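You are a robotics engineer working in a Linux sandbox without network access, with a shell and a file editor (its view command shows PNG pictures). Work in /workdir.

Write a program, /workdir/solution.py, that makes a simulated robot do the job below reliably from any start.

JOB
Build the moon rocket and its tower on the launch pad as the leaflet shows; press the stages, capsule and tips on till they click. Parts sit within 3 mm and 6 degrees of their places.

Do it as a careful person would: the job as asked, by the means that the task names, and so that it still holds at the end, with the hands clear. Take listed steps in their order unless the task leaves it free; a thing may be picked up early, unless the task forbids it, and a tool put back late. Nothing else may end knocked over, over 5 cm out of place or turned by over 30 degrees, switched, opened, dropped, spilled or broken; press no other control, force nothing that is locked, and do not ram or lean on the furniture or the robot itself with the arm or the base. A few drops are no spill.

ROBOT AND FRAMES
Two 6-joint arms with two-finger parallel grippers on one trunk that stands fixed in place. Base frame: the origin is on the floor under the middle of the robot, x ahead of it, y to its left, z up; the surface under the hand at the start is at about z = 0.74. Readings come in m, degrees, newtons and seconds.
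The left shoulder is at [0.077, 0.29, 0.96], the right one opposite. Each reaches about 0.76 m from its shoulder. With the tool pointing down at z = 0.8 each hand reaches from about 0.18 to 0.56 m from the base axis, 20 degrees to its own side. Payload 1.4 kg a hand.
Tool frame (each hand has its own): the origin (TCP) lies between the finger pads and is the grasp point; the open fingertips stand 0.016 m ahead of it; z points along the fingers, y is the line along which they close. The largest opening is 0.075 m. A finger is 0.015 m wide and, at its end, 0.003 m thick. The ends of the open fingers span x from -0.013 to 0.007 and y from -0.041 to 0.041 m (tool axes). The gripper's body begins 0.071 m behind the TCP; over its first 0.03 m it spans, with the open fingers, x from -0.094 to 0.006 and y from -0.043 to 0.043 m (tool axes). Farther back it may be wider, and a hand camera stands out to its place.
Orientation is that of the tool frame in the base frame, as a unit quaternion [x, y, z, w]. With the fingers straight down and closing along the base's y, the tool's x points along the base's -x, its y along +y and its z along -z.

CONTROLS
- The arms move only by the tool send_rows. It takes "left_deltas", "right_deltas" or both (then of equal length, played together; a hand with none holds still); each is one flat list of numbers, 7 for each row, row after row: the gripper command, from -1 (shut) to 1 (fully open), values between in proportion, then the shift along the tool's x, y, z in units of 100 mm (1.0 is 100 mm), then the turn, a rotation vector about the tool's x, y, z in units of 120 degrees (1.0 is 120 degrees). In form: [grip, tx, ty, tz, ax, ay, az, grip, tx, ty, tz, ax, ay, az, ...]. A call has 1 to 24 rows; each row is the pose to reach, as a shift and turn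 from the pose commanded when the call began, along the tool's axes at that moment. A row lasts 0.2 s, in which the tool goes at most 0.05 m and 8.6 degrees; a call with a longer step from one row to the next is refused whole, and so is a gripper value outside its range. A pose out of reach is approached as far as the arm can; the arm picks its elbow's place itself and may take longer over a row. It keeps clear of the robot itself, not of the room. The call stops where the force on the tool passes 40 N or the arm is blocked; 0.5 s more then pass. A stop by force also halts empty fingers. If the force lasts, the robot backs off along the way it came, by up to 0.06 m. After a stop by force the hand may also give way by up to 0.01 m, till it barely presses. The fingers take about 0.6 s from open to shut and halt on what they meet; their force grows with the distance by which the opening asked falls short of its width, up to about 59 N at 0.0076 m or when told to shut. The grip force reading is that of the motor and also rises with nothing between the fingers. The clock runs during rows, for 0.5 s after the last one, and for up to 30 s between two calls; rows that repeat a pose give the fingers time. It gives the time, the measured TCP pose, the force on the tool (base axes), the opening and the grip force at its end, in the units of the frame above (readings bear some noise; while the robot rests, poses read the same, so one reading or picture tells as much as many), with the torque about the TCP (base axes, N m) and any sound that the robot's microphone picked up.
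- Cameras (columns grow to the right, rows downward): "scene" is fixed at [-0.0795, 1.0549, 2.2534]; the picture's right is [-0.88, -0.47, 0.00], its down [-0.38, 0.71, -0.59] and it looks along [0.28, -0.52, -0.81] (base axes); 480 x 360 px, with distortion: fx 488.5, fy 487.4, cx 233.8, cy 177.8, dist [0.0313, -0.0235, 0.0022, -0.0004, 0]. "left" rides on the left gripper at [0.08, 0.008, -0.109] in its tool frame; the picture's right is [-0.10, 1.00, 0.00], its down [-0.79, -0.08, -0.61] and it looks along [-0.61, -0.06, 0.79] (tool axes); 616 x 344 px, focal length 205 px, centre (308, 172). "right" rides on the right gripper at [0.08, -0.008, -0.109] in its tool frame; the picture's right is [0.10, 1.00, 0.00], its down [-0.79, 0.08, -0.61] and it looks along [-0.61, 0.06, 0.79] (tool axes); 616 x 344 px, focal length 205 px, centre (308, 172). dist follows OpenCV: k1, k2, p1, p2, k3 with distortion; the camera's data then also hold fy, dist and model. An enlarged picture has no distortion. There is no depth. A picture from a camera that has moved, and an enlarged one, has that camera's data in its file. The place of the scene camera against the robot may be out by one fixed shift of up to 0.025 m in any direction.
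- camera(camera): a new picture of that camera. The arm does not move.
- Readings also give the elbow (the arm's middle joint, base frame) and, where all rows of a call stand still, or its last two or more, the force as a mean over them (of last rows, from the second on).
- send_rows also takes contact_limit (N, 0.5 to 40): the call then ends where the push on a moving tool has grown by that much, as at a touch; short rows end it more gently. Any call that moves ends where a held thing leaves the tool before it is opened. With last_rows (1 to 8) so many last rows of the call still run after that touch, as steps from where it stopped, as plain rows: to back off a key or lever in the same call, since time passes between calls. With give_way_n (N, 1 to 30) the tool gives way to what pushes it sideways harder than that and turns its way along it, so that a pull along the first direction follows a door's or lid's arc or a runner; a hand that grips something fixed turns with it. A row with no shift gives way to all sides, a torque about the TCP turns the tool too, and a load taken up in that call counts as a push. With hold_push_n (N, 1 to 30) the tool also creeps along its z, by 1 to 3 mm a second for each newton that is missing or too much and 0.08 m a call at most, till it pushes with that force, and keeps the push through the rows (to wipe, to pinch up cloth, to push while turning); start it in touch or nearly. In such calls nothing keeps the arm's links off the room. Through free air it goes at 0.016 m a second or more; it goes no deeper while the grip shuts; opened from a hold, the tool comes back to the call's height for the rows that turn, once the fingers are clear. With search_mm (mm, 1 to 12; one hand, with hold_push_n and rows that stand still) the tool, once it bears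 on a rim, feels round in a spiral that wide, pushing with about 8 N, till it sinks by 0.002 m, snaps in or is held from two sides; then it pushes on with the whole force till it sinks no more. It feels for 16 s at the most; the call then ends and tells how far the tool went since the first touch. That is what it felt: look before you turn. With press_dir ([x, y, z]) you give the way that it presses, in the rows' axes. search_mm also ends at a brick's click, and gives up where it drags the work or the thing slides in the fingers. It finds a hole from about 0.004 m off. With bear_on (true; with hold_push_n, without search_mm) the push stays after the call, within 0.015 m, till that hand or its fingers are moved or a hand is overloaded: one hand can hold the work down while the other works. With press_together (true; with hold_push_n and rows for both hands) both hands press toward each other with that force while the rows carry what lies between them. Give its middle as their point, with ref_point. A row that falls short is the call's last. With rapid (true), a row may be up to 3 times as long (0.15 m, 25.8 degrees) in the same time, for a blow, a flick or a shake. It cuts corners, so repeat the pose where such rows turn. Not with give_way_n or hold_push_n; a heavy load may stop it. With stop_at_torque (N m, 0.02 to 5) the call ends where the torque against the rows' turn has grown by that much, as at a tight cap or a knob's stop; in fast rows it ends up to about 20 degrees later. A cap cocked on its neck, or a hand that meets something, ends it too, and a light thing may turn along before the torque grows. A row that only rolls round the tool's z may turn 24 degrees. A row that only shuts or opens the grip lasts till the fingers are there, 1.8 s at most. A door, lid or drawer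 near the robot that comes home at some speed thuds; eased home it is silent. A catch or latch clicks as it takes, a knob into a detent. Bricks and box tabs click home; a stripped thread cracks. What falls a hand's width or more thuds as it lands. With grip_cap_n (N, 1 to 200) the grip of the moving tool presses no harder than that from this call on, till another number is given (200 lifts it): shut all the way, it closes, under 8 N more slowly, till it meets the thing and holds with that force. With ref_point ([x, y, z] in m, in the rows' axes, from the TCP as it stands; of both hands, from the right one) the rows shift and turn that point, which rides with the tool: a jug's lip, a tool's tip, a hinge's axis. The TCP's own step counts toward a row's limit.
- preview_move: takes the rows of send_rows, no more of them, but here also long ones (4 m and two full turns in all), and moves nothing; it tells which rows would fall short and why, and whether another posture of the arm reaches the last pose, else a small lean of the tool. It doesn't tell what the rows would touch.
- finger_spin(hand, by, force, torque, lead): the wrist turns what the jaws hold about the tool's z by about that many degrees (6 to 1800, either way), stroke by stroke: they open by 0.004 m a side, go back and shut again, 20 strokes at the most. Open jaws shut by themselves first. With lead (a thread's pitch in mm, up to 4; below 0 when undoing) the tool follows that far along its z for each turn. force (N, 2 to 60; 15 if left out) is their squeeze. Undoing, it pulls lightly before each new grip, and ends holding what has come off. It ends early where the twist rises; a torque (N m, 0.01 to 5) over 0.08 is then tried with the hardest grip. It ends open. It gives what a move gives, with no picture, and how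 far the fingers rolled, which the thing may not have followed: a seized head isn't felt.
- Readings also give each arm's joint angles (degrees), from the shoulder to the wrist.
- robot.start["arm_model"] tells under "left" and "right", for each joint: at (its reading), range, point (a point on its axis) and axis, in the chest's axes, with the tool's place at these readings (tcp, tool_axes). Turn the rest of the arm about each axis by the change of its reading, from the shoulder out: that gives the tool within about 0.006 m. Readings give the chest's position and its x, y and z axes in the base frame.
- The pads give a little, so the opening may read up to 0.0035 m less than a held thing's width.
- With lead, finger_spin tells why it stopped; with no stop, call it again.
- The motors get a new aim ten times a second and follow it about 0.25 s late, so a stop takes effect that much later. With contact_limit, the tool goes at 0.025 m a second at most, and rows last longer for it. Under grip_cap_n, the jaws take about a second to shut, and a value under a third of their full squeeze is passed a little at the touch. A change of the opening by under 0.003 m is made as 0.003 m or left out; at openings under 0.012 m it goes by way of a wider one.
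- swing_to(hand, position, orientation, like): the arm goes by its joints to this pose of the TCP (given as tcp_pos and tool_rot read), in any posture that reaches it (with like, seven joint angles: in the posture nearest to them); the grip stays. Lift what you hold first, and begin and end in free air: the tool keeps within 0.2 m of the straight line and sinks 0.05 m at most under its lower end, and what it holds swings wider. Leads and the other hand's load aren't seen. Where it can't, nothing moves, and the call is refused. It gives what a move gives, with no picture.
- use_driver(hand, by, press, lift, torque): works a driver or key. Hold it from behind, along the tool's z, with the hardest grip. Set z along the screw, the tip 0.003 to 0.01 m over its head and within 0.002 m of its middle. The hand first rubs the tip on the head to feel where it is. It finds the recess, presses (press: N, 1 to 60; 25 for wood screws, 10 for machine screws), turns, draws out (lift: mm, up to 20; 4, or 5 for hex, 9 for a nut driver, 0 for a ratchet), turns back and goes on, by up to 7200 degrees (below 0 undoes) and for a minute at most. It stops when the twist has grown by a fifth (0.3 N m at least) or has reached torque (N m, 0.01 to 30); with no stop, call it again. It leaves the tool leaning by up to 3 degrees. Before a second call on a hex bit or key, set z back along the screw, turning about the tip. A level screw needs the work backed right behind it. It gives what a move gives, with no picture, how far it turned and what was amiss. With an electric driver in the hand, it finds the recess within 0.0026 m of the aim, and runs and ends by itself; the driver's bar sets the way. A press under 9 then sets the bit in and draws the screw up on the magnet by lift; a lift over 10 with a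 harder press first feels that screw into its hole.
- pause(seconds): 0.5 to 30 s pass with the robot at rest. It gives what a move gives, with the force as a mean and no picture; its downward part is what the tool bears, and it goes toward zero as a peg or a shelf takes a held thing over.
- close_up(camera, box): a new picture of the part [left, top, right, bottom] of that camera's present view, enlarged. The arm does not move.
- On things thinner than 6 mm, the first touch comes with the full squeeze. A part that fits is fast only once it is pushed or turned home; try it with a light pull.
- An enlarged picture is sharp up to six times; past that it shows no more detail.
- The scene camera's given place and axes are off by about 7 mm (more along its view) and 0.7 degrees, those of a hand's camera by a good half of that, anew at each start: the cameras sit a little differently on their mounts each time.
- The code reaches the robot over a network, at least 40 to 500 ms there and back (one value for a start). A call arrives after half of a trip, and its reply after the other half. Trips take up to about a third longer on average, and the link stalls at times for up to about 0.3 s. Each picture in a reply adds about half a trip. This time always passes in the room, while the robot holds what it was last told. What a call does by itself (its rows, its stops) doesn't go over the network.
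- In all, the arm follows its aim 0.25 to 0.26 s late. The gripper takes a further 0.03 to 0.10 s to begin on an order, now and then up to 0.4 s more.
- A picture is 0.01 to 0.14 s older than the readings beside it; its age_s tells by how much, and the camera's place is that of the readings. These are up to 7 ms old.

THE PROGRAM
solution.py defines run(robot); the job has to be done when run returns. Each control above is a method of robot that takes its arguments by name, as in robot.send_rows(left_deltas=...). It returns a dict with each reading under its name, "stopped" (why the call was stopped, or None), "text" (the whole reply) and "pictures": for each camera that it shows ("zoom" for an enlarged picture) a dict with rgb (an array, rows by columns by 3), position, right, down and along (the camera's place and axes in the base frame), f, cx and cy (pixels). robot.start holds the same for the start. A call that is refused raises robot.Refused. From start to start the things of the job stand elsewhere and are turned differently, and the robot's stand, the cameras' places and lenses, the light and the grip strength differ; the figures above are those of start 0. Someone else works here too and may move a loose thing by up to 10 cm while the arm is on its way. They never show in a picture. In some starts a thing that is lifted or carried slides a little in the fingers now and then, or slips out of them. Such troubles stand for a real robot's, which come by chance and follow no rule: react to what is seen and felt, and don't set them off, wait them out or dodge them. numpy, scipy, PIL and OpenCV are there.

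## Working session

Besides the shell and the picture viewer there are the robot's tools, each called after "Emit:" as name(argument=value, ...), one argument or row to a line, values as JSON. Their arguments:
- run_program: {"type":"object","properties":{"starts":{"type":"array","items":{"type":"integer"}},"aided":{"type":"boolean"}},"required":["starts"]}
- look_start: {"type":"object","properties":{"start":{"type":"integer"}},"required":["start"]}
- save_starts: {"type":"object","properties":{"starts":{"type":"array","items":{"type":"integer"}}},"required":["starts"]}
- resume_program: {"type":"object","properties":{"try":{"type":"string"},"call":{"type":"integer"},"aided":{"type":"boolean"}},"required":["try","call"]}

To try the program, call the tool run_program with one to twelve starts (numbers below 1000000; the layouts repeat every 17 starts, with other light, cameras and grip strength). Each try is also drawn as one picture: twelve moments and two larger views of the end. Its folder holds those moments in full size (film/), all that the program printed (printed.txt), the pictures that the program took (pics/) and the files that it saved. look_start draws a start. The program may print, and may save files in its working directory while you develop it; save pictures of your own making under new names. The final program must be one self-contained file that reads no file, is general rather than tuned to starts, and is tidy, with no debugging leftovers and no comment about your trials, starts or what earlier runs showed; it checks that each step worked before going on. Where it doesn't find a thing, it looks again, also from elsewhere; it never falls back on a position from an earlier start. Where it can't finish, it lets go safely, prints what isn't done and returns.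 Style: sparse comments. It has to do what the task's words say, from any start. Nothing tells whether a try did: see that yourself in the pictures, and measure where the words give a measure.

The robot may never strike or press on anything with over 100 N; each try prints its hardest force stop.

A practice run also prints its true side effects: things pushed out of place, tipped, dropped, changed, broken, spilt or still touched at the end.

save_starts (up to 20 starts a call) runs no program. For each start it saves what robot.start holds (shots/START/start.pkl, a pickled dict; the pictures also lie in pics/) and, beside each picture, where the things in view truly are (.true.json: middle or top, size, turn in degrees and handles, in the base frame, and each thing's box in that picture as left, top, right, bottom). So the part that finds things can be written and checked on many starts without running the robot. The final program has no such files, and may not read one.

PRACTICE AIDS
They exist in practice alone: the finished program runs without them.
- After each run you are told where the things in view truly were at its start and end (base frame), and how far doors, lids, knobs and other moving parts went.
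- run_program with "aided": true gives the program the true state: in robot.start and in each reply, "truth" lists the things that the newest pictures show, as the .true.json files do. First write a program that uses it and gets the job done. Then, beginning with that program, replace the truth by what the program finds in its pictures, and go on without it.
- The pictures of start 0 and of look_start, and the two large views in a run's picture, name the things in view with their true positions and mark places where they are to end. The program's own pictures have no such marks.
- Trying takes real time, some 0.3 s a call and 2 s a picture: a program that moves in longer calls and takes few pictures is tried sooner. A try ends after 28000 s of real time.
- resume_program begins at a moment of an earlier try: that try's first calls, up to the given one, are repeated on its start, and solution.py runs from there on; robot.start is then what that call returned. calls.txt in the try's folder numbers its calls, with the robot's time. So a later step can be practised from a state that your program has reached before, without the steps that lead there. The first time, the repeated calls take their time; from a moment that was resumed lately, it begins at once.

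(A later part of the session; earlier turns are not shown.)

```bash
cd /workdir/dev; cat plan.py
```

```text
from find import *
from arm import *

TRUNK = Shape().box(-200, 140, -420, 420, 0, 950, False).done()
BACK, LIFT = 0.05, 0.018
HOP = 1.0


def hand_spheres():
    """Rows of x, y, z and radius in the tool's frame, and the side to which the opening moves the sphere."""
    rows = []
    for z in (16, 12.5, 9, 5, 1, -3, -8, -13, -19, -26, -34, -43, -53, -62):
        thick = np.interp(z, (-55, -12.5, 16), (25.5, 7.7, 2.9)) / 2
        far = np.interp(z, (-52, -45, -35, -25, -15, -5, 5, 17.5), (-95, -80, -61, -48, -37, -28, -19, -8))
        for t in np.linspace(0, 1, 4 if z > 10 else 6):
            r = max(1.45, thick * (1 - 0.5 * t))
            rows += [((6 - r) * (1 - t) + (far + r) * t, side * r, z, r, side / MM) for side in (-1, 1)]
    rows += [(x, y, -79, 15, 0) for x in np.linspace(-83, -5, 5) for y in np.linspace(-32, 32, 4)]
    rows += [(-44, 0, z, 36, 0) for z in range(-110, -200, -28)] + [(x, 0, -125, 15, 0) for x in (0, 20, 40, 60)]
    return np.array(rows + [(x, y, z, 20, 0) for x, z in ((80, -119), (91, -137)) for y in (-14, 14)]) * MM


HAND = hand_spheres()
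LIMB_RADII = np.array([50, 42, 42, 42, 42, 47, 35, 35, 35, 35, 35]) * MM


def hand_points(T, opening):
    columns = np.concatenate([T[..., :3, :], T[..., :3, 1:2] * np.asarray(opening)[..., None, None] / 2], -1)
    return np.swapaxes(columns @ np.c_[HAND[:, :3], np.ones(len(HAND)), HAND[:, 4]].T, -1, -2)


def limb_points(arm, q):
    """Centres of spheres along the forearm and the wrist."""
    F = arm.cal.base() @ np.stack(frames(arm.hand, q + arm.cal.p[6:12])[2:5:2])
    forearm = [(0, 0, 0)] + [(-FORE_OFF, 0, z) for z in np.linspace(0.04, FORE, 5)]
    return np.concatenate([apply(F[0], forearm), apply(F[1], np.outer(np.linspace(-0.07, 0.07, 5), EX))], -2)


class Space:
    """The room and the bodies in it, as obstacles."""

    def __init__(self, room, bodies):
        self.room = room
        self.bodies = [(shape, inv(T), P.min(0), P.max(0)) for shape, T in bodies for P in [apply(T, shape.points)]]

    def clearance(self, P, radii, most=0.02, floor=2.5):
        """The least distance of each set of spheres; that from the floor counts so many times, or not at all."""
        radii = radii + np.zeros(P.shape[1])
        lows, highs = P - radii[:, None] - most, P + radii[:, None] + most
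        d = np.minimum((P[..., 2] - self.room.floor(P, 0.003) - radii) * floor, most) if floor else np.full(P.shape[:2], most)
        lowest, highest = lows.min((0, 1), initial=9), highs.max((0, 1), initial=-9)
        for shape, back, low, high in self.bodies:
            if (lowest < high).all() and (highest > low).all():
                near = lows[..., 2] < high[2]
                for k in (0, 1):
                    near &= (lows[..., k] < high[k]) & (highs[..., k] > low[k])
                i, j = np.divmod(np.flatnonzero(near), len(radii))
                if len(i):
                    d[i, j] = np.minimum(d[i, j], shape.distance(apply(back, P[i, j])) - radii[j])
        return d.min(-1)

    def hand(self, T, opening, **options):
        opening = np.broadcast_to(opening, len(T))
        return np.concatenate([self.clearance(hand_points(T[k:k + 200], opening[k:k + 200]), HAND[:, 3], **options)
                               for k in range(0, len(T) + 1, 200)])

    def along(self, arm, qs):
        """Clearance of the whole arm and of what it holds, at each set of joint angles."""
        T, options = arm.tool(qs), dict(most=0.03, floor=1)
        d = np.minimum(self.hand(T, max(arm.opening, arm.width), **options), self.clearance(limb_points(arm, qs), LIMB_RADII, **options))
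        if arm.held:
            d = np.minimum(d, self.clearance(apply(T @ arm.hold, arm.held.kind.skin), 0.0, **options))
        return d

    def route(self, arm, goal):
        """Joint angles to pass on a free way to the goal; None if there is none."""
        ends, rng = np.array([arm.q, goal]), np.random.default_rng(1)
        T = arm.tool(ends)
        tight = self.along(arm, ends) - 0.001
        vias = [[q] for q in ends]
        for q, Te, out in zip(ends, T, vias):
            for height in (0.04, 0.09, 0.16):
                out += [arm.joints(shift(z=height) @ Te), arm.joints(shift(z=height / 2) @ Te @ shift(z=-height / 2))]
            out += [q + (rad([0, -10, 90, 70, 0, 0]) - q) * (0, k, k, k, k, 0) for k in (0.3, 0.6, 1)]
            out += [q + rng.normal(rad([0, -12, -8, 0, 0, 0]), rad([15, 10, 12, 15, 15, 25])) for _ in range(8)]
        known = {}

        def slack(a, b):
            if (id(a), id(b)) not in known:
                qs = np.linspace(a, b, int(np.abs(b - a).max() / rad(2.5)) + 2)
                apart = norm(arm.tool(qs)[:, None, :3, 3] - T[:, :3, 3], axis=2) + 0.05 * np.abs(qs[:, None] - ends).max(2)
                known[id(a), id(b)] = (self.along(arm, qs) - np.minimum((tight + 0.15 * apart).min(1), 0.025)).min()
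            return known[id(a), id(b)]

        ways = [[vias[0][0], a, b, vias[1][0]] for a, b in product(*vias) if min(joint_room(a), joint_room(b)) >= 0]
        ways.sort(key=lambda way: norm(np.diff(way, axis=0) * (1, 1, 1, 0.6, 0.5, 0.4), axis=1).sum())
        for least in (0, -0.006):
            for way in ways:
                if all(slack(way[k], way[k + 1]) >= least for k in (0, 2, 1)):
                    return way[1:]
        return None


class Holds:
    """Ways to hold a kind of part: poses of the tool in the part's frame, with the width and a cost for each."""

    def __init__(self, kind, found):
        self.kind, (self.H, self.width, self.cost) = kind, map(np.array, zip(*found))
        self.spins = turn(2, np.linspace(0, 2 * np.pi, kind.fold or 24, endpoint=False))


def gripping(kind, grips, steepest, on_pad=((-1, 6), (-1, 11)), askew=()):
    """A grip is (x, y, lowest z, highest z, direction of closing, width, heights to aim at, cost), in mm and degrees."""
    found = []
    for x, y, low, high, closing, width, heights, cost in grips:
        line = np.array([(x, y, z) for z in np.arange(low + 0.25, high, 0.5)]) * MM
        for z, tilt, (across, depth) in product(heights, np.arange(-steepest, steepest + 1, 7.5), on_pad):
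            H = shift(x * MM, y * MM, z * MM) @ turn(2, rad(closing - 90)) @ turn(1, rad(180 + tilt)) @ shift(-across * MM, 0, -depth * MM)
            u, _, w = apply(inv(H), line).T / MM
            touch = 0.5 * ((u > -8) & (u < 5.5) & (w > -10) & (w < 16)).sum()
            if touch >= min(6, (high - low) / 2):
                found.append((H, width * MM, cost + 0.5 * np.exp((6 - touch) / 3) + 0.04 * max(0, depth - 9) * abs(np.sin(rad(tilt)))))
    for angle, side, tilt, (across, depth) in product(askew, (-1, 1), (0, 15, -15, 30, -30, 37.5, -37.5, -45, -52.5), on_pad[1:]):
        for A in turn(0, rad([side * angle, side * angle + 180])):
            P = kind.shape.points[np.abs(kind.shape.points[:, 0]) < 1e-6]
            along = P @ A[:3, 1]
            middle = (P[along < along.min() + 1e-4].mean(0) + P[along > along.max() - 1e-4].mean(0)) / 2
            found.append((shift(*middle) @ A @ turn(1, rad(90 + tilt)) @ shift(-across * MM, 0, -depth * MM), np.ptp(along), 0.5 + 0.04 * depth))

    def fits(H, width, _):
        P = hand_points(H @ shift(z=-np.array([0, 0.01, 0.025])), width + 0.001)
        return (kind.shape.distance(P) - HAND[:, 3] > 0.006 * (HAND[:, 4] == 0)).all()
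    return Holds(kind, [hold for hold in found if fits(*hold)])


def bearing(kind, height, width, most_tilt, most_lean=0):
    """The fingertips stand on a ledge at either side of the part."""
    found = []
    for tilt, lean in product(*(np.arange(-most, most + 1, 7.5) for most in (most_tilt, most_lean))):
        H = turn(0, rad(lean)) @ turn(1, rad(180 + tilt))
        ends = apply(H, [(-0.0066, 0, 0.016), (0.0054, 0, 0.016)])
        found.append((shift(*height * MM * EZ - np.average(ends, 0, np.exp(-ends[:, 2] / 0.002))) @ H, width * MM, 0.6 * (tilt / min(most_tilt, 30)) ** 2))
    return Holds(kind, found)


HOLDS = {holds.kind: holds for holds in (
    gripping(TAIL, [(0, 0, 0, 48, c, 44, (28, 38), 0.001 * abs(c)) for c in (-50, -25, 0, 25, 50)], 90),
    gripping(FIN, [(0, y, 12, top, c, 4, (top - 18, top - 10), 0) for y, top in ((-2, 54), (6, 46), (14, 36)) for c in (0, 180)], 52.5),
    gripping(BOOSTER, [(0, 17, 12, 122, c, 25, (100, 112), 0) for c in (0, 180)] + [(0, 0, 12, 122, 90, 59, (35, 75, 95, 112), 0.15)]
             + [(0, 0, 12, 122, 90 + c, 25 + 34 * np.cos(rad(c)), (35, 70, 105), 0.5 + abs(c) / 40) for c in (-16, -8, 8, 16)], 90),
    gripping(FIRST, [(0, 0, 10, 84, 90, 44, (45, 62, 75), 0), (0, 0, 84, 108, 90, 24, (92, 99), 0.1)], 105),
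    gripping(YOKE, [(0, 0, 0, 14, c, 44, (7, 9, 11), 0.005 * abs(c - 90)) for c in (75, 90, 105)], 52.5),
    gripping(TIP, [(0, 0, 0, 14, 90, 25, (7, 9, 11), 0)], 135, ((-1, 6), (-1, 11), (-1, 13)), (67, 90)),
    gripping(SECOND, [(0, 0, 26, 46, 90, 35, (36, 40), 0), (0, 0, 0, 14, 90, 44, (7, 10), 0.15)], 135, askew=(65, 90)),
    gripping(CAPSULE, [(0, 0, 0, 11, 90, 35, (5.5, 7, 9), 0)], 135, ((-1, 6), (-1, 11), (1, 14)), (90,)),
    gripping(SPIKE, [(0, 0, 0, 16, 90, 15, (8, 11), 0)], 135, ((-1, 6), (-1, 11), (-1, 13), (2.5, 13), (-5, 13)), (75, 90)),
    gripping(TOWER, [(0, 0, 0, 170, 90, 22, (115, 140, 158), 0)], 90))}
LEDGES = {holds.kind: holds for holds in (
    bearing(FIRST, 84, 27, 45), bearing(TIP, 32, 8, 7.5, 22.5), bearing(SECOND, 46, 19, 45), bearing(CAPSULE, 27, 9.5, 45))}
LEANS = {TIP: (7, 14, 21), SPIKE: (4, 8), CAPSULE: (10, 20, 30), SECOND: (7, 14)}


class Planner:
    """Chooses the arm and hold that take a part to its seat, by way of free spots on the mat where needed."""

    def __init__(self, arms, holds, spaces):
        self.arms, self.kind, self.holds, self.spaces = arms, holds.kind, holds, spaces

    def rate(self, poses, step=None, among=True, rise=None):
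        """The cost of each arm's being at each of the part's poses with each hold, at the step's seat or else on the table."""
        holds, around = self.holds, self.spaces[None]
        rise, tight, press, care = (rise or step.rise, 0.0025, 0.3 * step.clicks, 1) if step else (LIFT, 0.004, 0, 0.4)
        cost = np.full((len(poses), len(self.arms), len(holds.H)), np.inf)
        level = poses[:, 2, :3] @ holds.H[:, :3, 1].T
        i, j = np.nonzero((poses[:, 2, :3] @ holds.H[:, :3, 2].T < -0.25) & (np.abs(level) < 0.55) & among)
        T = poses[i] @ holds.H[j]
        lowest = T[:, 2, :3] @ HAND[:, :3].T + T[:, 2, 3:] + np.outer(T[:, 2, 1] * holds.width[j] / 2, HAND[:, 4]) - HAND[:, 3]
        keep = lowest.min(1) > around.room.floor(poses[i, :3, 3], -0.03) - 0.002
        i, j, T = i[keep], j[keep], T[keep]
        q = np.array([arm.joints(T) for arm in self.arms])
        keep = (joint_room(q) > rad(5)).any(0)
        i, j, T, q, free = i[keep], j[keep], T[keep], q[:, keep], np.full(keep.sum(), 1.0)
        for up, back, widen in ((0, 0, 0.004), (0, 0, 0), (0, 0.015, 0.004), (0, 0.04, 0.004), (LIFT, 0, 0)):
            free = np.minimum(free, around.hand(shift(z=up) @ T @ shift(z=-back), holds.width[j] + widen))
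            keep = free > -0.003
            i, j, T, q, free = i[keep], j[keep], T[keep], q[:, keep], free[keep]
        for a, arm in enumerate(self.arms):
            room = leeway(arm.hand, np.array([q[a], arm.joints(T @ shift(z=-BACK)), arm.joints(shift(z=rise) @ T)])).min(0)
            k = np.nonzero(room > rad(4))[0]
            limbs = limb_points(arm, q[a, k])
            wide = np.minimum(self.spaces[arm].clearance(limbs, LIMB_RADII, floor=1), self.spaces[arm, 'robot'].hand(T[k], holds.width[j[k]], floor=0))
            lever = norm(limbs[:, 5, :2] - poses[i[k], :2, 3], axis=1)
            awkward = (1.2 + 0.8 * care) * np.exp((rad(36) - q[a, k, 2]) / rad(7)) + 2 * care * np.maximum(0, T[k, 2, :3] @ arm.eye[:3, 2] + 0.4)
            foot = (inv(holds.H[j[k]] @ arm.eye))[:, :3, 3]
            awkward += 1.5 * (foot[:, 1] < -0.76 * foot[:, 2]) * (step is not None and rise == step.rise)
            cost[i[k], a, j[k]] = (1.5 * np.exp(-free[k] / tight) + 3 * (free[k] < 0.0003) + 3 * (free[k] < -0.0012) + 0.8 * np.exp((rad(4) - room[k]) / rad(7)) + 2 * level[i[k], j[k]] ** 2 + awkward
                                   + 0.3 * (1 + T[k, 2, 2]) + press * (lever / 0.1) ** 2 + np.where(wide > 0.004, np.exp(-np.abs(wide) / 0.005), np.inf))
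        return cost.reshape(len(poses), -1)

    def spots(self, count):
        space = self.spaces[None]
        P = lattice(space.room.low + 0.03, space.room.high - 0.025, 0.01, MAT_Z + 0.012).reshape(-1, 3)
        free = space.clearance(P[:, None], 0.0, 0.08, 0)
        between = np.mean([arm.cal.base()[:3, 3] + BASE[arm.hand] for arm in self.arms], 0) + 0.32 * EX
        worth = np.where(free > norm(self.kind.shape.high[:2]) * 0.75 + 0.014, free - 0.2 * norm((P - between)[:, :2], axis=1), -np.inf)
        out = []
        while len(out) < count and worth.max() > -np.inf:
            out.append((*P[np.argmax(worth), :2], MAT_Z))
            worth[norm(P - P[np.argmax(worth)], axis=1) < 0.045] = -np.inf
        return out

    def stopovers(self, spot, rest):
        """For each way to rest at the spot: the costs of picking up and of setting down, and the poses to set down."""
        kind, spins, upright = self.kind, self.holds.spins, rest[2, 2] > 0.99
        yaws = np.arange(0, 2 * np.pi / (kind.fold or 24) - 0.01 if upright else 6.28, rad(22.5 if upright else 30))
        states = shift(*spot) @ turn(2, yaws) @ rest
        free = self.spaces[None].clearance(apply(states, kind.skin) + EZ * 0.001, 0.0, floor=0)
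        out = []
        for state, room in zip(states[free > 0.008], free[free > 0.008]):
            poses = state @ spins
            pick = self.rate(poses) + np.exp(-room / 0.006)
            place = pick + upright * 10 * np.exp(-15 * (kind.shape.high - kind.shape.middle)[:2].min() / kind.shape.middle[2])
            for lean in LEANS.get(kind, ()) if upright else ():
                for side in (-1, 1):
                    tipped = turn(1, rad(side * lean))
                    leaning = shift(z=-apply(tipped, kind.shape.points)[:, 2].min()) @ state @ spins @ tipped
                    flat = (side * self.holds.H[:, 0, 2] > 0.7) & (place.min(0).reshape(len(self.arms), -1).min(0) > 1)
                    place = np.vstack([place, self.rate(leaning, among=flat) + 0.8 * (lean / LEANS[kind][-1]) ** 2])
                    poses = np.concatenate([poses, leaning])
            out.append((pick.min(0), place.min(0), poses[place.argmin(0)], state))
        return out

    def fees(self, shunned):
        """What it costs to take each hold with each arm; more where a move like it has failed."""
        fee = HOP + np.tile(self.holds.cost, (len(self.arms), 1))
        for move in shunned:
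            apart = norm(logr(move.H[:3, :3].T @ self.holds.H[:, :3, :3]), axis=1)
            fee[self.arms.index(move.arm)] += 1.2 * np.exp(-apart / rad(25))
        return fee.ravel()

    def visit(self, T, step, shunned=()):
        """The best way to get at a part that stays on its seat."""
        poses = T @ self.holds.spins
        cost = self.rate(poses, step, rise=0.004) + self.fees(shunned)
        k, a, j = np.unravel_index(np.argmin(cost), (len(poses), len(self.arms), len(self.holds.H)))
        return Move(self.arms[a], self.holds.H[j], self.holds.width[j], poses[k], None, None, cost.min()) if cost.min() < np.inf else None

    def turned(self, T):
        """All the poses in which the part looks the same."""
        lying = not self.kind.fold and abs(T[2, 2]) < 0.99
        return (frame_z(T[:3, 2], -EZ, T[:3, 3]) if lying else T) @ self.holds.spins

    def access(self, T, step=None):
        """What the best hold on the part costs where it is."""
        return (self.rate(self.turned(T), step) + self.fees(())).min()

    def plan(self, T, seat, step, shunned=(), taker=None):
        """The first move: arm, hold, the part's pose as it is taken and as it is left, and how it will rest.

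        With a taker, the planner for things as they stand now, the part is only put by for a later step."""
        kind, spins = self.kind, self.holds.spins
        fee, start, end = self.fees(shunned), (taker or self).rate(self.turned(T)), self.rate(seat @ spins, step)
        stops = [(np.full(len(fee), np.inf), end.min(0), (seat @ spins)[end.argmin(0)], None)]
        batches = [(spot, kind.rests[0]) for spot in self.spots(10)] + [(spot, rest) for rest in kind.rests[1:2] for spot in self.spots(4)]
        for k in range(len(batches) + 1):
            pick, place, onward = np.array([s[0] for s in stops]), np.array([s[1] for s in stops]), np.r_[0, [np.inf] * (len(stops) - 1)]
            for _ in range(3):
                onward[1:] = (pick + fee + (place + onward[:, None]).min(0)).min(1)[1:]
            onward[0] = np.inf if taker else 0
            total = start.min(0) + fee + (place + onward[:, None]).min(0)
            if k == len(batches) or total.min() < 2.1 + (0.9 + 0.1 * k) * (k > 2):
                break
            stops += self.stopovers(*batches[k])
        best = np.argmin(total)
        if np.isinf(total[best]):
            return None
        stop = stops[np.argmin(place[:, best] + onward)]
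        a, j = divmod(best, len(self.holds.H))
        return Move(self.arms[a], self.holds.H[j], self.holds.width[j], self.turned(T)[np.argmin(start[:, best])], stop[2][best], stop[3], total[best])

    def way_out(self, arm):
        """A move that leaves the part on the mat as it now sits in the fingers."""
        self.arms, self.holds = [arm], Holds(self.kind, [(inv(arm.hold), arm.width + 0.001, 0)])
        stops = [(place[0] + 0.7 * k + 3 * norm((state - arm.tool())[:2, 3]), end[0], state) for k, rest in enumerate(self.kind.rests[:2])
                 for spot in self.spots(5) for _, place, end, state in self.stopovers(spot, rest)]
        cost, end, state = min(stops, key=lambda s: s[0], default=(np.inf, None, None))
        return Move(arm, self.holds.H[0], arm.width, None, end, state, cost) if cost < np.inf else None


class Move:
    def __init__(self, arm, H, width, start, end, rest, cost):
        self.arm, self.H, self.width, self.start, self.end, self.rest, self.cost = arm, H, width, start, end, rest, cost
```

```bash
cd /workdir/dev; cat job.py
```

```text
from plan import *
from contextlib import contextmanager

SURVEY = {'left': [[15, 0, 100, 70, -10, 35], [-40, 20, 80, 80, -30, 105], [25, 30, 65, 80, -10, 100],
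                   [20, 30, 60, 80, 0, -40], [30, 25, 80, 75, 35, -100], [-20, -15, 110, 55, 0, -80]],
          'right': [[10, 5, 95, 75, -15, 10], [5, -5, 115, 60, -35, 100], [45, -5, 115, 20, 10, 100],
                    [15, 20, 75, 80, 10, -30], [35, 30, 70, 80, 25, -95], [5, 25, 75, 70, 5, -80]]}
AROUND = np.array([EX, -EX, EY, -EY, EZ, -EZ])
ELBOW_ROOM = Shape().lathe([(100, 0), (100, 13)]).done()
PARK = {'left': rad([50, -20, 115, 50, 0, 0]), 'right': rad([-12, -25, 120, 55, 0, 0])}


class Step:
    """A step of the leaflet, in mm: the seat on the pad, how deep the part goes on and from how high it comes down."""

    def __init__(self, kind, seat, entry, rise, host):
        self.kind, self.host, self.clicks = kind, host, kind in LEDGES
        self.seat, self.entry, self.rise = turn(2, rad(seat[3])) @ shift(*np.array(seat[:3]) * MM), entry * MM, rise * MM


STEPS = [Step(TAIL, (0, 0, 0, 0), 10.5, 40, PAD),
         *(Step(FIN, (0, 36, 0, yaw), 30, 55, TAIL) for yaw in (0, 180)),
         *(Step(BOOSTER, (36, 0, 0, yaw), 11.4, 65, PAD) for yaw in (0, 180)),
         Step(FIRST, (0, 0, 38, 0), 10, 115, TAIL),
         Step(YOKE, (0, 0, 122, 0), 26, 50, FIRST),
         *(Step(TIP, (x, y, 126, 0), 11, 50, BOOSTER) for x, y in PINS),
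         Step(SECOND, (0, 0, 136, 0), 12, 45, FIRST),
         Step(CAPSULE, (0, 0, 182, 0), 9, 35, SECOND),
         Step(SPIKE, (0, 0, 209, 0), 7, 30, CAPSULE),
         Step(TOWER, (*SOCKET, 0, 0), 13.6, 40, PAD)]


class Thing:
    def __init__(self, kind, T):
        self.kind, self.T, self.step = kind, T, None
        self.lost, self.sought = True, False

    def points(self):
        return apply(self.T, self.kind.skin)


def alike(kind, T, like):
    """Of the poses in which the part looks as it does at T, the one nearest to the other pose."""
    D = inv(T) @ like
    angle = np.arctan2(D[1, 0] - D[0, 1], D[0, 0] + D[1, 1])
    return T @ turn(2, angle - wrap(angle, 2 * np.pi / kind.fold) if kind.fold else angle)


def arm_body(arm, q):
    body, around = Shape(), unit([p for p in product((-1, 0, 1), repeat=3) if any(p)])
    for P, radii in ((hand_points(arm.tool(q), OPEN), HAND[:, 3]), (limb_points(arm, q), LIMB_RADII)):
        P = (P[:, None] + radii[:, None, None] * around).reshape(-1, 3)
        body.solid(P[np.argmax(P @ around.T, 0)] / MM)
    return body.done(), np.eye(4)


def scatter(arm, attempt):
    """Offsets in a spiral; it is drawn out along the view, where the foot of a long part is least certain."""
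    across = unit(arm.tool()[:3, 1] * (1, 1, 0))
    along = np.cross(across, EZ) * np.sign(np.cross(across, EZ) @ (arm.tool() @ (arm.hold - arm.eye))[:3, 3])
    angle = 2.4 * (attempt - 1)
    return np.sqrt(attempt) * ((0.0005 + 0.014 * norm(arm.hold[:3, 3])) * np.cos(angle) * along + 0.0006 * np.sin(angle) * across)


class Job:
    def __init__(self, robot):
        self.arms = [Arm(robot, hand) for hand in BASE]
        self.things = [Thing(kind, shift(0.45, 0.1, MAT_Z)) for kind in KIT]
        self.pad, self.room, self.step, self.last = self.things[0], None, None, None

    # Knowing where things are

    def survey(self):
        self.arms[1].follow([PARK['right']])
        views, corner = [], None
        for arm in self.arms:
            stops = []
            for q in SURVEY[arm.hand]:
                arm.follow([rad(q)])
                tiles = arm.tiles()
                stops.append((arm.q, arm.play, tiles))
            arm.follow([PARK[arm.hand]])
            seen = arm.calibrate(stops)
            own = mat_corner(seen)
            corner = own if corner is None else corner
            arm.shift_frame(corner - own)
            views += [v.posed(shift(*(corner - own)) @ v.T) for v in seen]
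        self.room = Room(corner)
        self.room.find_leaflet(views)
        self.room.find_cloth(views)
        for thing in self.search(views, np.zeros(2), 1):
            if thing.kind in STANDS:
                self.room.fixtures.append((STANDS[thing.kind], thing.T))

    def search(self, views, centre, radius, level=None):
        known = self.bodies(*self.assembly()) if self.pad.lost else self.bodies()
        found, search = [], Search(self.room, views, centre - radius, centre + radius, known, level)
        for kind, fit in search.find([t.kind for t in self.things if t.lost]):
            thing = min((t for t in self.things if t.lost and t.kind is kind), key=lambda t: norm((t.T - fit.T)[:2, 3]))
            if thing is self.pad:
                self.move_pad(kind.resting(fit.T, self.room))
            thing.T, thing.lost, thing.sought = kind.resting(fit.T, self.room), False, False
            found.append(thing)
        return found

    def look_round(self, point, count=3):
        """Pictures of a place from several sides."""
        rng, choices, views, sides = np.random.default_rng(len(self.arms[0].cal.seen)), [], [], [EZ * -1]
        for arm in self.arms:
            qs = rng.uniform(rad([-80, -25, 50, -20, -50, -110]), rad([80, 50, 130, 80, 50, 110]), (20000, 6))
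            C = arm.cal.camera(qs)
            away, local = C[:, :3, 3] - point, apply(inv(C), point[None])[:, 0]
            good = norm(unit(local) - (0, -0.35, 0.94), axis=1) < 0.3
            good &= (np.abs(norm(away, axis=1) - 0.27) < 0.06) & (unit(away)[:, 2] > 0.6) & (leeway(arm.hand, qs) > rad(5))
            qs, away = qs[good][:150], away[good][:150]
            free = self.space(arm).along(arm, qs) > 0.025 if len(qs) else []
            choices += [(arm, q, side) for q, side in zip(qs[free], unit(away[free]))]
        while choices and len(sides) <= count:
            arm, q, side = choices.pop(int(np.argmax([norm(c[2] - sides, axis=1).min() + c[2][2] for c in choices])))
            self.clear_way(arm)
            if self.space(arm).route(arm, q) is not None:
                self.go(arm, q, OPEN)
                views += arm.recalibrate(arm.tiles())
                sides.append(side)
        return views

    def seek(self, thing):
        """Looks for a lost thing: round its last place, then all over the table."""
        patches = [(*(self.room.low + (0.16, y)), MAT_Z) for y in (0.05, 0.28, 0.52, 0.75)]
        last, views = np.r_[thing.T[:2, 3], np.clip(thing.T[2, 3] - 0.08, MAT_Z, 0.86)], []
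        for point in [last] + sorted(np.array(patches), key=lambda p: norm(p - last)):
            fresh = self.look_round(point)
            fit = self.measure(thing, views_of(thing.points(), fresh), 0.004, 0.002)
            if self.perched(thing, self.step) and fit.score > thing.kind.need + 0.1 and fit.count > 40:
                thing.T, thing.lost = fit.T, False
                return
            for other in self.things:
                if not other.lost and not other.step and norm((other.T[:3, 3] - point)[:2]) < 0.16:
                    fit = self.measure(other, views_of(other.points(), fresh), 0.004, 0.002)
                    other.lost = fit.count > 80 and fit.score < 0.7 * other.kind.need
            views += fresh
            self.search(views, point[:2], 0.2 if point is last else 0.3)
            for support in self.assembly():
                if thing.lost and not self.pad.lost and support.kind in (PAD, YOKE) and norm((support.T[:3, 3] - point)[:2]) < 0.3:
                    self.search(views, support.T[:2, 3], support.kind.shape.radius, support.T[2, 3] + 0.004 * (support.kind is YOKE))
            if not thing.lost:
                return
        thing.sought = True

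    def bodies(self, *skip):
        return [(t.kind.shape, t.T) for t in self.things if t not in skip and not t.lost]

    def screens(self, *skip):
        return [(shape, T, -0.001) for shape, T in (*self.bodies(*skip), *self.room.fixtures)]

    def assembly(self):
        return [t for t in self.things if t.step or t is self.pad]

    def move_pad(self, T):
        change = T @ inv(self.pad.T)
        for thing in self.assembly():
            thing.T = change @ thing.T

    def measure(self, thing, views, reach, loose, steps=()):
        if not views:
            return Fit(thing.T, 0.0, 0, None)
        spread = (loose, loose, 0.0008, 0.03, 0.03, 30 * loose)
        return fit_round(thing.kind.shape, thing.T, max(thing.kind.need + 0.1, 0.65 * (thing.kind is TOWER)), steps, views, spread, reach, self.screens(thing))

    def sight(self, arm, thing, reach, loose):
        """Takes a close look at a part that is to be picked up."""
        fit = self.measure(thing, [arm.look(thing.points(), 2000 * reach + 4)], reach, loose, reach * AROUND[:4])
        if fit.score < thing.kind.need or fit.count < 15:
            thing.lost = True
            raise Setback('the %s is not where it was' % thing.kind.name)
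        thing.T = alike(thing.kind, fit.T, thing.T)

    def sight_pad(self, arm):
        """The pad's pose as the arm sees it from where it is."""
        built = self.assembly()
        group = Group([(t.kind.shape, inv(self.pad.T) @ t.T) for t in built], np.zeros(3))
        views = arm.recalibrate([arm.look(np.vstack([t.points() for t in built]), 12)])
        screens = self.screens(arm.held, *built) + [(arm.held.kind.shape, arm.tool() @ arm.hold, -0.002)]
        fit = fit_round(group, self.pad.T, 0.42, 0.008 * AROUND, views, (0.004, 0.004, 0.002, 0.008, 0.008, 0.03), 0.008, screens, 500)
        if fit.score < 0.3:
            self.pad.lost = fit.count > 100
            raise Setback('the pad is not where it was')
        self.move_pad(fit.T)
        return fit.T

    def sight_host(self, arm, step, goal):
        """The part's seat, from a close look at what it goes on."""
        thing, kind = arm.held, step.kind
        host = min((t for t in self.assembly() if t.kind is step.host), key=lambda t: norm((t.T - goal)[:2, 3]))
        nominal = self.pad.T @ (host.step.seat if host.step else np.eye(4))
        around = apply(shift(z=step.entry) @ goal, kind.skin[kind.skin[:, 2] < 0.02] * (1.6, 1.6, 0))
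        lengths = (1,) if kind.shape.high[2] < 0.1 else (1, 0.05)
        views = [arm.look(np.vstack([apply(arm.tool() @ arm.hold, kind.skin[kind.skin[:, 2] < z]), around, around - 0.02 * EZ]), 14) for z in lengths]
        self.check_hold(arm, views)
        held = [(kind.shape, arm.tool() @ arm.hold, -0.001)]
        spread = (0.0012, 0.0012, 0.0004, 0.005, 0.005, 0.03 if host.step else 0.005)
        fit = fit_pose(host.kind.shape, host.T, views, spread, 0.003, self.screens(thing, host) + held)
        return alike(host.kind, fit.T, nominal) @ inv(nominal) @ goal

    def check_hold(self, arm, views=None, fresh=False):
        """Measures how the part sits in the fingers; a change within the picture's doubt is left out."""
        views = views or [arm.look(apply(arm.tool() @ arm.hold, arm.held.kind.skin), 18)]
        kind, T, screens = arm.held.kind, arm.tool(), self.screens(arm.held)
        spread = np.array([0.0015, 0.0005, 0.0015, 0.03, 0.06, 0.03])
        fit = fit_pose(kind.shape, T @ arm.hold, views, spread, 0.004, screens, axes=T[:3, :3])
        first = fit.score
        if first < kind.need + 0.12:
            for angle, (x, z) in product(rad([0, 12, -12, 28, -28]), ((0, 0), (0, 0.006), (0.006, 0.002), (-0.006, 0.002))):
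                other = fit_pose(kind.shape, T @ shift(x, 0, z) @ turn(1, angle) @ arm.hold, views, 2.5 * spread, 0.005, screens, 200, T[:3, :3])
                fit = other if other.score > max(fit.score, first + 0.15) and other.count > 0.5 * fit.count else fit
        if fit.score < 0.8 * kind.need:
            raise Setback('the %s has shifted in the fingers' % kind.name)
        found, middle = alike(kind, fit.T, T @ arm.hold), shift(*kind.shape.middle)
        change = gap(T @ arm.hold @ middle, found @ middle)
        if fresh or change @ np.linalg.solve(fit.cov, change) > 9:
            arm.hold = inv(T) @ found

    # Moving through the room

    def robot_bodies(self, arm, parked=False):
        return [(TRUNK, arm.cal.base())] + [arm_body(a, PARK[a.hand] if parked else a.q) for a in self.arms if a is not arm]

    def space(self, arm, *skip, parked=False, ghosts=()):
        robot = self.robot_bodies(arm, parked) if arm else []
        return Space(self.room, [*self.bodies(*skip), *self.room.fixtures, *self.room.leaflet, *robot, *ghosts])

    def go(self, arm, goal, opening=None):
        """Through free air to the joint angles or the pose."""
        goal = arm.joints(goal) if goal.ndim > 1 else goal
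        arm.opening = opening or arm.opening
        way = None if np.isnan(goal).any() else self.space(arm, arm.held).route(arm, goal)
        if way is None:
            raise Setback('there is no free way for the %s hand' % arm.hand)
        if not arm.follow(way, 0.03 if arm.held else 0.04):
            raise Setback('the %s hand was stopped: %s' % (arm.hand, arm.stopped))

    def clear_way(self, arm=None):
        for other in self.arms:
            if other is not arm and np.abs(other.q - PARK[other.hand]).max() > rad(5):
                self.go(other, PARK[other.hand])

    def planner(self, thing, holds=HOLDS, skip=(), ghosts=()):
        spaces = {None: self.space(None, thing, *skip, ghosts=ghosts)}
        for arm in self.arms:
            spaces[arm] = self.space(arm, thing, *skip, parked=True, ghosts=ghosts)
            spaces[arm, 'robot'] = Space(self.room, self.robot_bodies(arm, True))
        return Planner(self.arms, holds[thing.kind], spaces)

    # Handling parts

    def widest(self, thing, T, width, gaps):
        """The opening that leaves the fingers most room on both their sides."""
        openings = np.minimum(width + 2 * np.array(gaps), OPEN)
        space = self.space(None, thing)
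        free = np.min([space.hand(np.tile(T @ shift(z=-back), (len(gaps), 1, 1)), openings, floor=4) for back in (0, 0.01, 0.025)], 0)
        return openings[np.argmax(np.minimum(free, (openings - width) / 2))]

    @contextmanager
    def approach(self, thing, move, opening):
        """Brings the hand up to the part by sight and gives the pose to take; backs off after a setback."""
        arm, thing.T = move.arm, move.start
        self.go(arm, thing.T @ move.H @ shift(z=-BACK), opening)
        arm.recalibrate([arm.picture(arm.pixels(apply(thing.T, thing.kind.shape.middle)), 2.0)])
        self.sight(arm, thing, 0.006, 0.004)
        try:
            arm.reach(thing.T @ move.H @ shift(z=-0.02), 0.012)
            self.sight(arm, thing, 0.003, 0.002)
            yield thing.T @ move.H
        except Setback:
            arm.line(thing.T @ move.H @ shift(z=-BACK), 0.012)
            raise

    def pick(self, thing, move):
        arm, kind = move.arm, thing.kind
        opening = self.widest(thing, move.start @ move.H, move.width, (0.002, 0.003, 0.004, 0.006, 0.008, 0.01))
        with self.approach(thing, move, opening) as grasp:
            arm.reach(grasp @ shift(z=-0.008), 0.006)
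            arm.reach(grasp, 0.004)
            arm.settle(grasp, 0.0018)
            arm.grip(0)
            if not max(0.002, move.width - 0.005) < arm.width < move.width + 0.003:
                arm.grip(opening)
                raise Setback('the fingers closed beside the ' + kind.name)
        arm.held, arm.hold = thing, inv(arm.tool()) @ thing.T
        arm.hold = shift(y=(inv(move.H) - arm.hold)[1, 3]) @ arm.hold
        arm.line(shift(z=LIFT) @ grasp, 0.008)
        arm.line(shift(z=LIFT + 0.01) @ grasp @ shift(z=-0.025))
        self.check_hold(arm, fresh=True)

    def let_go(self, arm):
        thing, T = arm.held, arm.tool()
        thing.T, arm.held = T @ arm.hold, None
        arm.grip(self.widest(thing, T, arm.width + 0.002, (0.002, 0.003, 0.004, 0.006)), 3)

    def back_off(self, arm):
        arm.line(arm.tool() @ shift(z=-BACK), 0.012)

    def set_down(self, move, careful=True):
        arm, thing = move.arm, move.arm.held
        end = alike(thing.kind, move.end, move.end @ move.H @ arm.hold) @ inv(arm.hold)
        self.go(arm, shift(z=LIFT + 0.01) @ end @ shift(z=-0.025))
        arm.recalibrate([arm.picture(arm.pixels(apply(move.end, thing.kind.shape.middle)), 2.0)])
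        if careful:
            self.check_hold(arm)
        end = alike(thing.kind, move.end, end @ arm.hold) @ inv(arm.hold)
        arm.line(shift(z=0.007) @ end, 0.008)
        arm.line(shift(z=-0.002) @ end, 0.003, free=False)
        self.let_go(arm)
        thing.T, thing.lost = shift(*(thing.T[:3, 3] - move.end[:3, 3]) * (1, 1, 0)) @ move.rest, not careful
        self.back_off(arm)

    def free_hands(self):
        for arm in self.arms:
            if arm.held:
                move = self.planner(arm.held).way_out(arm)
                if move is None:
                    spot = shift(*self.planner(arm.held).spots(1)[0] - (arm.tool() @ arm.hold)[:3, 3]) @ arm.tool()
                    lowest = min(apply(spot @ arm.hold, arm.held.kind.skin)[:, 2].min(), (hand_points(spot, arm.width)[:, 2] - HAND[:, 3]).min())
                    end = shift(z=MAT_Z + 0.002 - lowest) @ spot @ arm.hold
                    move = Move(arm, inv(arm.hold), arm.width, None, end, end, 0)
                self.set_down(move, False)

    def lower(self, arm, aim, step):
        """Feeds the part down, wiggling it where it sticks. True once it is in."""
        def height():
            return (arm.tool() @ arm.hold - aim)[2, 3]
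        end = aim @ inv(arm.hold)
        while height() > (0.5 * step.entry if step.clicks else 0.0015):
            before = height()
            enough = max(before - 0.003, 0.0015)
            arm.line(shift(z=max(before - 0.008, -0.003)) @ end, 0.003, free=False)
            if height() > enough:
                if step.kind is TOWER and height() > 0.6 * step.entry:
                    return False
                ahead = unit(np.r_[(aim - arm.tool() @ arm.hold)[:2, 3], 0])
                sways = [ahead, ahead, np.cross(EZ, ahead), -ahead, -ahead, np.cross(ahead, EZ), ahead, 0, 0]
                arm.push(shift(z=height() - 0.003) @ end, [2.2 * sway - 2.5 * EZ for sway in sways])
                if height() > enough:
                    if height() > min(0.003, 0.35 * step.entry):
                        return False
                    break
        return norm((arm.tool() @ arm.hold - aim)[:2, 3]) < 0.011

    def press(self, arm, T, point, forces, opening=None):
        """Presses harder and harder till the part clicks or the hand gives way, then eases off."""
        for force in forces:
            firm = arm.push(T, [-EZ * f for f in (force - 2.5, force - 1, force, force)], point)
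            if not firm or self.clicked() or norm(gap(T, arm.tool())[:3]) > 0.004 + 0.00045 * force:
                break
        if firm and force > 5:
            firm = arm.push(T, [-EZ * f for f in np.linspace(force, 3, int(force / 4) + 2)[1:]], point)
        arm.push(T if firm else arm.tool(), [0 * EZ, 2 * EZ], point, opening)

    def press_home(self, thing, move):
        """Presses a part that sits on its seat with the fingertips on its ledge, where they cannot slide."""
        arm = move.arm
        with self.approach(thing, move, move.width + 0.008) as T:
            arm.reach(shift(z=0.004) @ T, 0.005)
            arm.settle(shift(z=0.004) @ T, 0.0015)
            arm.grip(move.width, 3)
            arm.line(T, 0.002, free=False)
            self.press(arm, T, apply(T, 0.016 * EZ), (4, 10, 16, 20, 24, 27, 30, 33, 36), move.width + 0.006)
        self.back_off(arm)
        if not self.clicked():
            raise Setback('the %s has not clicked' % thing.kind.name)

    def seat(self, step, move):
        arm, thing, kind = move.arm, move.arm.held, step.kind
        spin = inv(self.pad.T @ step.seat) @ alike(kind, move.end, move.end @ move.H @ arm.hold)
        berth = shift(y=0.003 * (kind is FIN))
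        self.go(arm, shift(z=step.rise) @ self.pad.T @ step.seat @ spin @ berth @ inv(arm.hold))
        self.check_hold(arm)
        goal = self.sight_pad(arm) @ step.seat @ spin
        end = goal @ inv(arm.hold)
        if not joint_room(arm.joints(end)) > 0 or self.space(None, thing).hand(end[None], arm.width + 0.001)[0] < -0.0025:
            raise Setback('the %s cannot be put on as it sits in the fingers' % kind.name)
        arm.settle(shift(z=step.rise) @ goal @ berth @ inv(arm.hold), 0.002)
        try:
            arm.reach(shift(z=step.entry + 0.009) @ goal @ berth @ inv(arm.hold), 0.008)
            for attempt in range(10):
                aim = self.sight_host(arm, step, goal)
                trial = shift(*scatter(arm, attempt)) @ aim
                arm.line(shift(z=step.entry + 0.003) @ trial @ inv(arm.hold), 0.004)
                if self.lower(arm, trial, step):
                    break
                arm.line(shift(z=step.entry + 0.009 - (arm.tool() @ arm.hold - aim)[2, 3]) @ arm.tool(), 0.005, free=False)
            else:
                raise Setback('the %s does not go on' % kind.name)
            end = shift(*(arm.tool() @ arm.hold - aim)[:2, 3] / 2) @ aim @ inv(arm.hold)
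            self.press(arm, end, aim[:3, 3], (5, 10, 14) if step.clicks else (4,))
        except Setback:
            arm.line(shift(z=step.rise - (arm.tool() @ arm.hold - goal)[2, 3]) @ arm.tool(), 0.008)
            raise
        self.let_go(arm)
        thing.T = aim
        self.back_off(arm)
        self.confirm(arm, thing, step)

    def confirm(self, arm, thing, step):
        """Checks that the part has stayed on its seat and is home."""
        aim = thing.T
        fit = fit_pose(thing.kind.shape, aim, [arm.look(thing.points(), 14)], (0.002,) * 3 + (0.04,) * 3, 0.004, self.screens(thing))
        off = gap(aim, fit.T)
        if not self.clicked():
            if fit.score < 0.7 * thing.kind.need and fit.count > 15:
                thing.lost = True
                raise Setback('the %s has not stayed on' % thing.kind.name)
            if step.clicks or off[2] > 0.003 or norm(off[:2]) > 0.004 or norm(off[3:5]) > rad(6):
                thing.T = fit.T
                raise Setback('the %s is not home yet' % thing.kind.name)
        thing.T, thing.step = moved(aim, off * (1, 1, 0, 0, 0, 1)), step

    # The job

    def clicked(self):
        return any(arm.clicked for arm in self.arms)

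    def perched(self, thing, step):
        """Whether a part that has to click sits on its seat."""
        D = inv(self.pad.T @ step.seat) @ thing.T
        return step.clicks and norm(D[:2, 3]) < 0.007 and -0.005 < D[2, 3] < 0.6 * step.entry and D[2, 2] > 0.98

    def loose(self, kinds=KIT[1:]):
        return [t for t in self.things if t.kind in kinds and not t.step and not t.lost]

    def put_by(self, thing, shunned, *ghosts):
        """A move to a spot from where the part gets to its seat when its turn comes."""
        step = [s for s in STEPS if s.kind is thing.kind][-1]
        planner = self.planner(thing, ghosts=[*self.built_by(step), *ghosts])
        return planner.plan(thing.T, self.pad.T @ step.seat, step, shunned, self.planner(thing))

    def built_by(self, step):
        return [(s.kind.shape, self.pad.T @ s.seat) for s in STEPS[:STEPS.index(step)] if not any(t.step is s for t in self.things)]

    def fetch_early(self, shunned):
        """Moves for parts that the rocket would come to stand in the way of."""
        for thing in self.loose():
            step = [s for s in STEPS if s.kind is thing.kind][-1]
            gone = self.loose([s.kind for s in STEPS[:STEPS.index(step)]])
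            later = self.planner(thing, skip=gone, ghosts=self.built_by(step)).access(thing.T)
            if later > 3.5 and later > self.planner(thing).access(thing.T) + 1.5:
                yield thing, self.put_by(thing, shunned)

    def make_room(self, thing, step, shunned):
        """Moves for neighbours that stand in the way of the part or of its seat."""
        for T, seated in ((thing.T, None), (self.pad.T @ step.seat, step)):
            cost = self.planner(thing).access(T, seated)
            near = sorted((t for t in self.loose() if t is not thing), key=lambda t: norm((t.T - T)[:2, 3]))
            for k, other in enumerate(near[:4] if cost > 4.5 else ()):
                if max(self.planner(thing, skip=near[:k + 1]).access(T, seated), self.planner(other).access(other.T)) < cost - 2:
                    yield other, self.put_by(other, shunned, (ELBOW_ROOM, shift(*T[:2, 3], MAT_Z)))

    def options(self, step, shunned):
        """Parts and moves that bring the step on, the most fitting first; a move is None where there is no way."""
        parts = self.loose([step.kind])
        for thing in parts:
            if self.perched(thing, step) and sum(m.end is None for m in shunned[-4:]) < 4:
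                yield thing, self.planner(thing, LEDGES).visit(thing.T, step, shunned)
        if step is STEPS[0] and len(shunned) < 3:
            yield from self.fetch_early(shunned)
        for thing in sorted(parts, key=lambda t: (t is not self.last, self.planner(t).access(t.T) > 4.5, norm((t.T - self.pad.T)[:2, 3]))):
            yield from self.make_room(thing, step, shunned)
            yield thing, self.planner(thing).plan(thing.T, self.pad.T @ step.seat, step, shunned)

    def advance(self, step, shunned):
        """One move of a part: to its seat, to a spot on the way or aside, or down on its seat."""
        self.free_hands()
        for thing in self.things:
            if thing.lost and (not thing.sought or thing is self.pad or thing.kind is step.kind and not self.loose([step.kind])):
                self.seek(thing)
        if self.pad.lost or not self.loose([step.kind]):
            raise Impasse('the %s is nowhere to be seen' % (PAD if self.pad.lost else step.kind).name)
        for thing in self.loose([step.kind]):
            if self.perched(thing, step) and self.clicked():
                thing.T, thing.step = self.pad.T @ step.seat, step
                return
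        thing, move = next((option for option in self.options(step, shunned) if option[1]), (None, None))
        if move is None:
            raise Impasse('the %s cannot be brought to its seat' % step.kind.name)
        self.last = thing
        shunned.append(move)
        self.clear_way(move.arm)
        if move.end is None:
            return self.press_home(thing, move)
        self.pick(thing, move)
        self.seat(step, move) if move.rest is None else self.set_down(move)
        shunned.pop()

    def do(self, step):
        self.step, shunned, tries = step, [], 0
        for arm in self.arms:
            arm.clicked = False
        while not any(t.step is step for t in self.things):
            tries += 1
            if tries > 16:
                raise Impasse('the %s would not go on' % step.kind.name)
            try:
                self.advance(step, shunned)
            except Setback as why:
                print('%s; trying again' % why)
```

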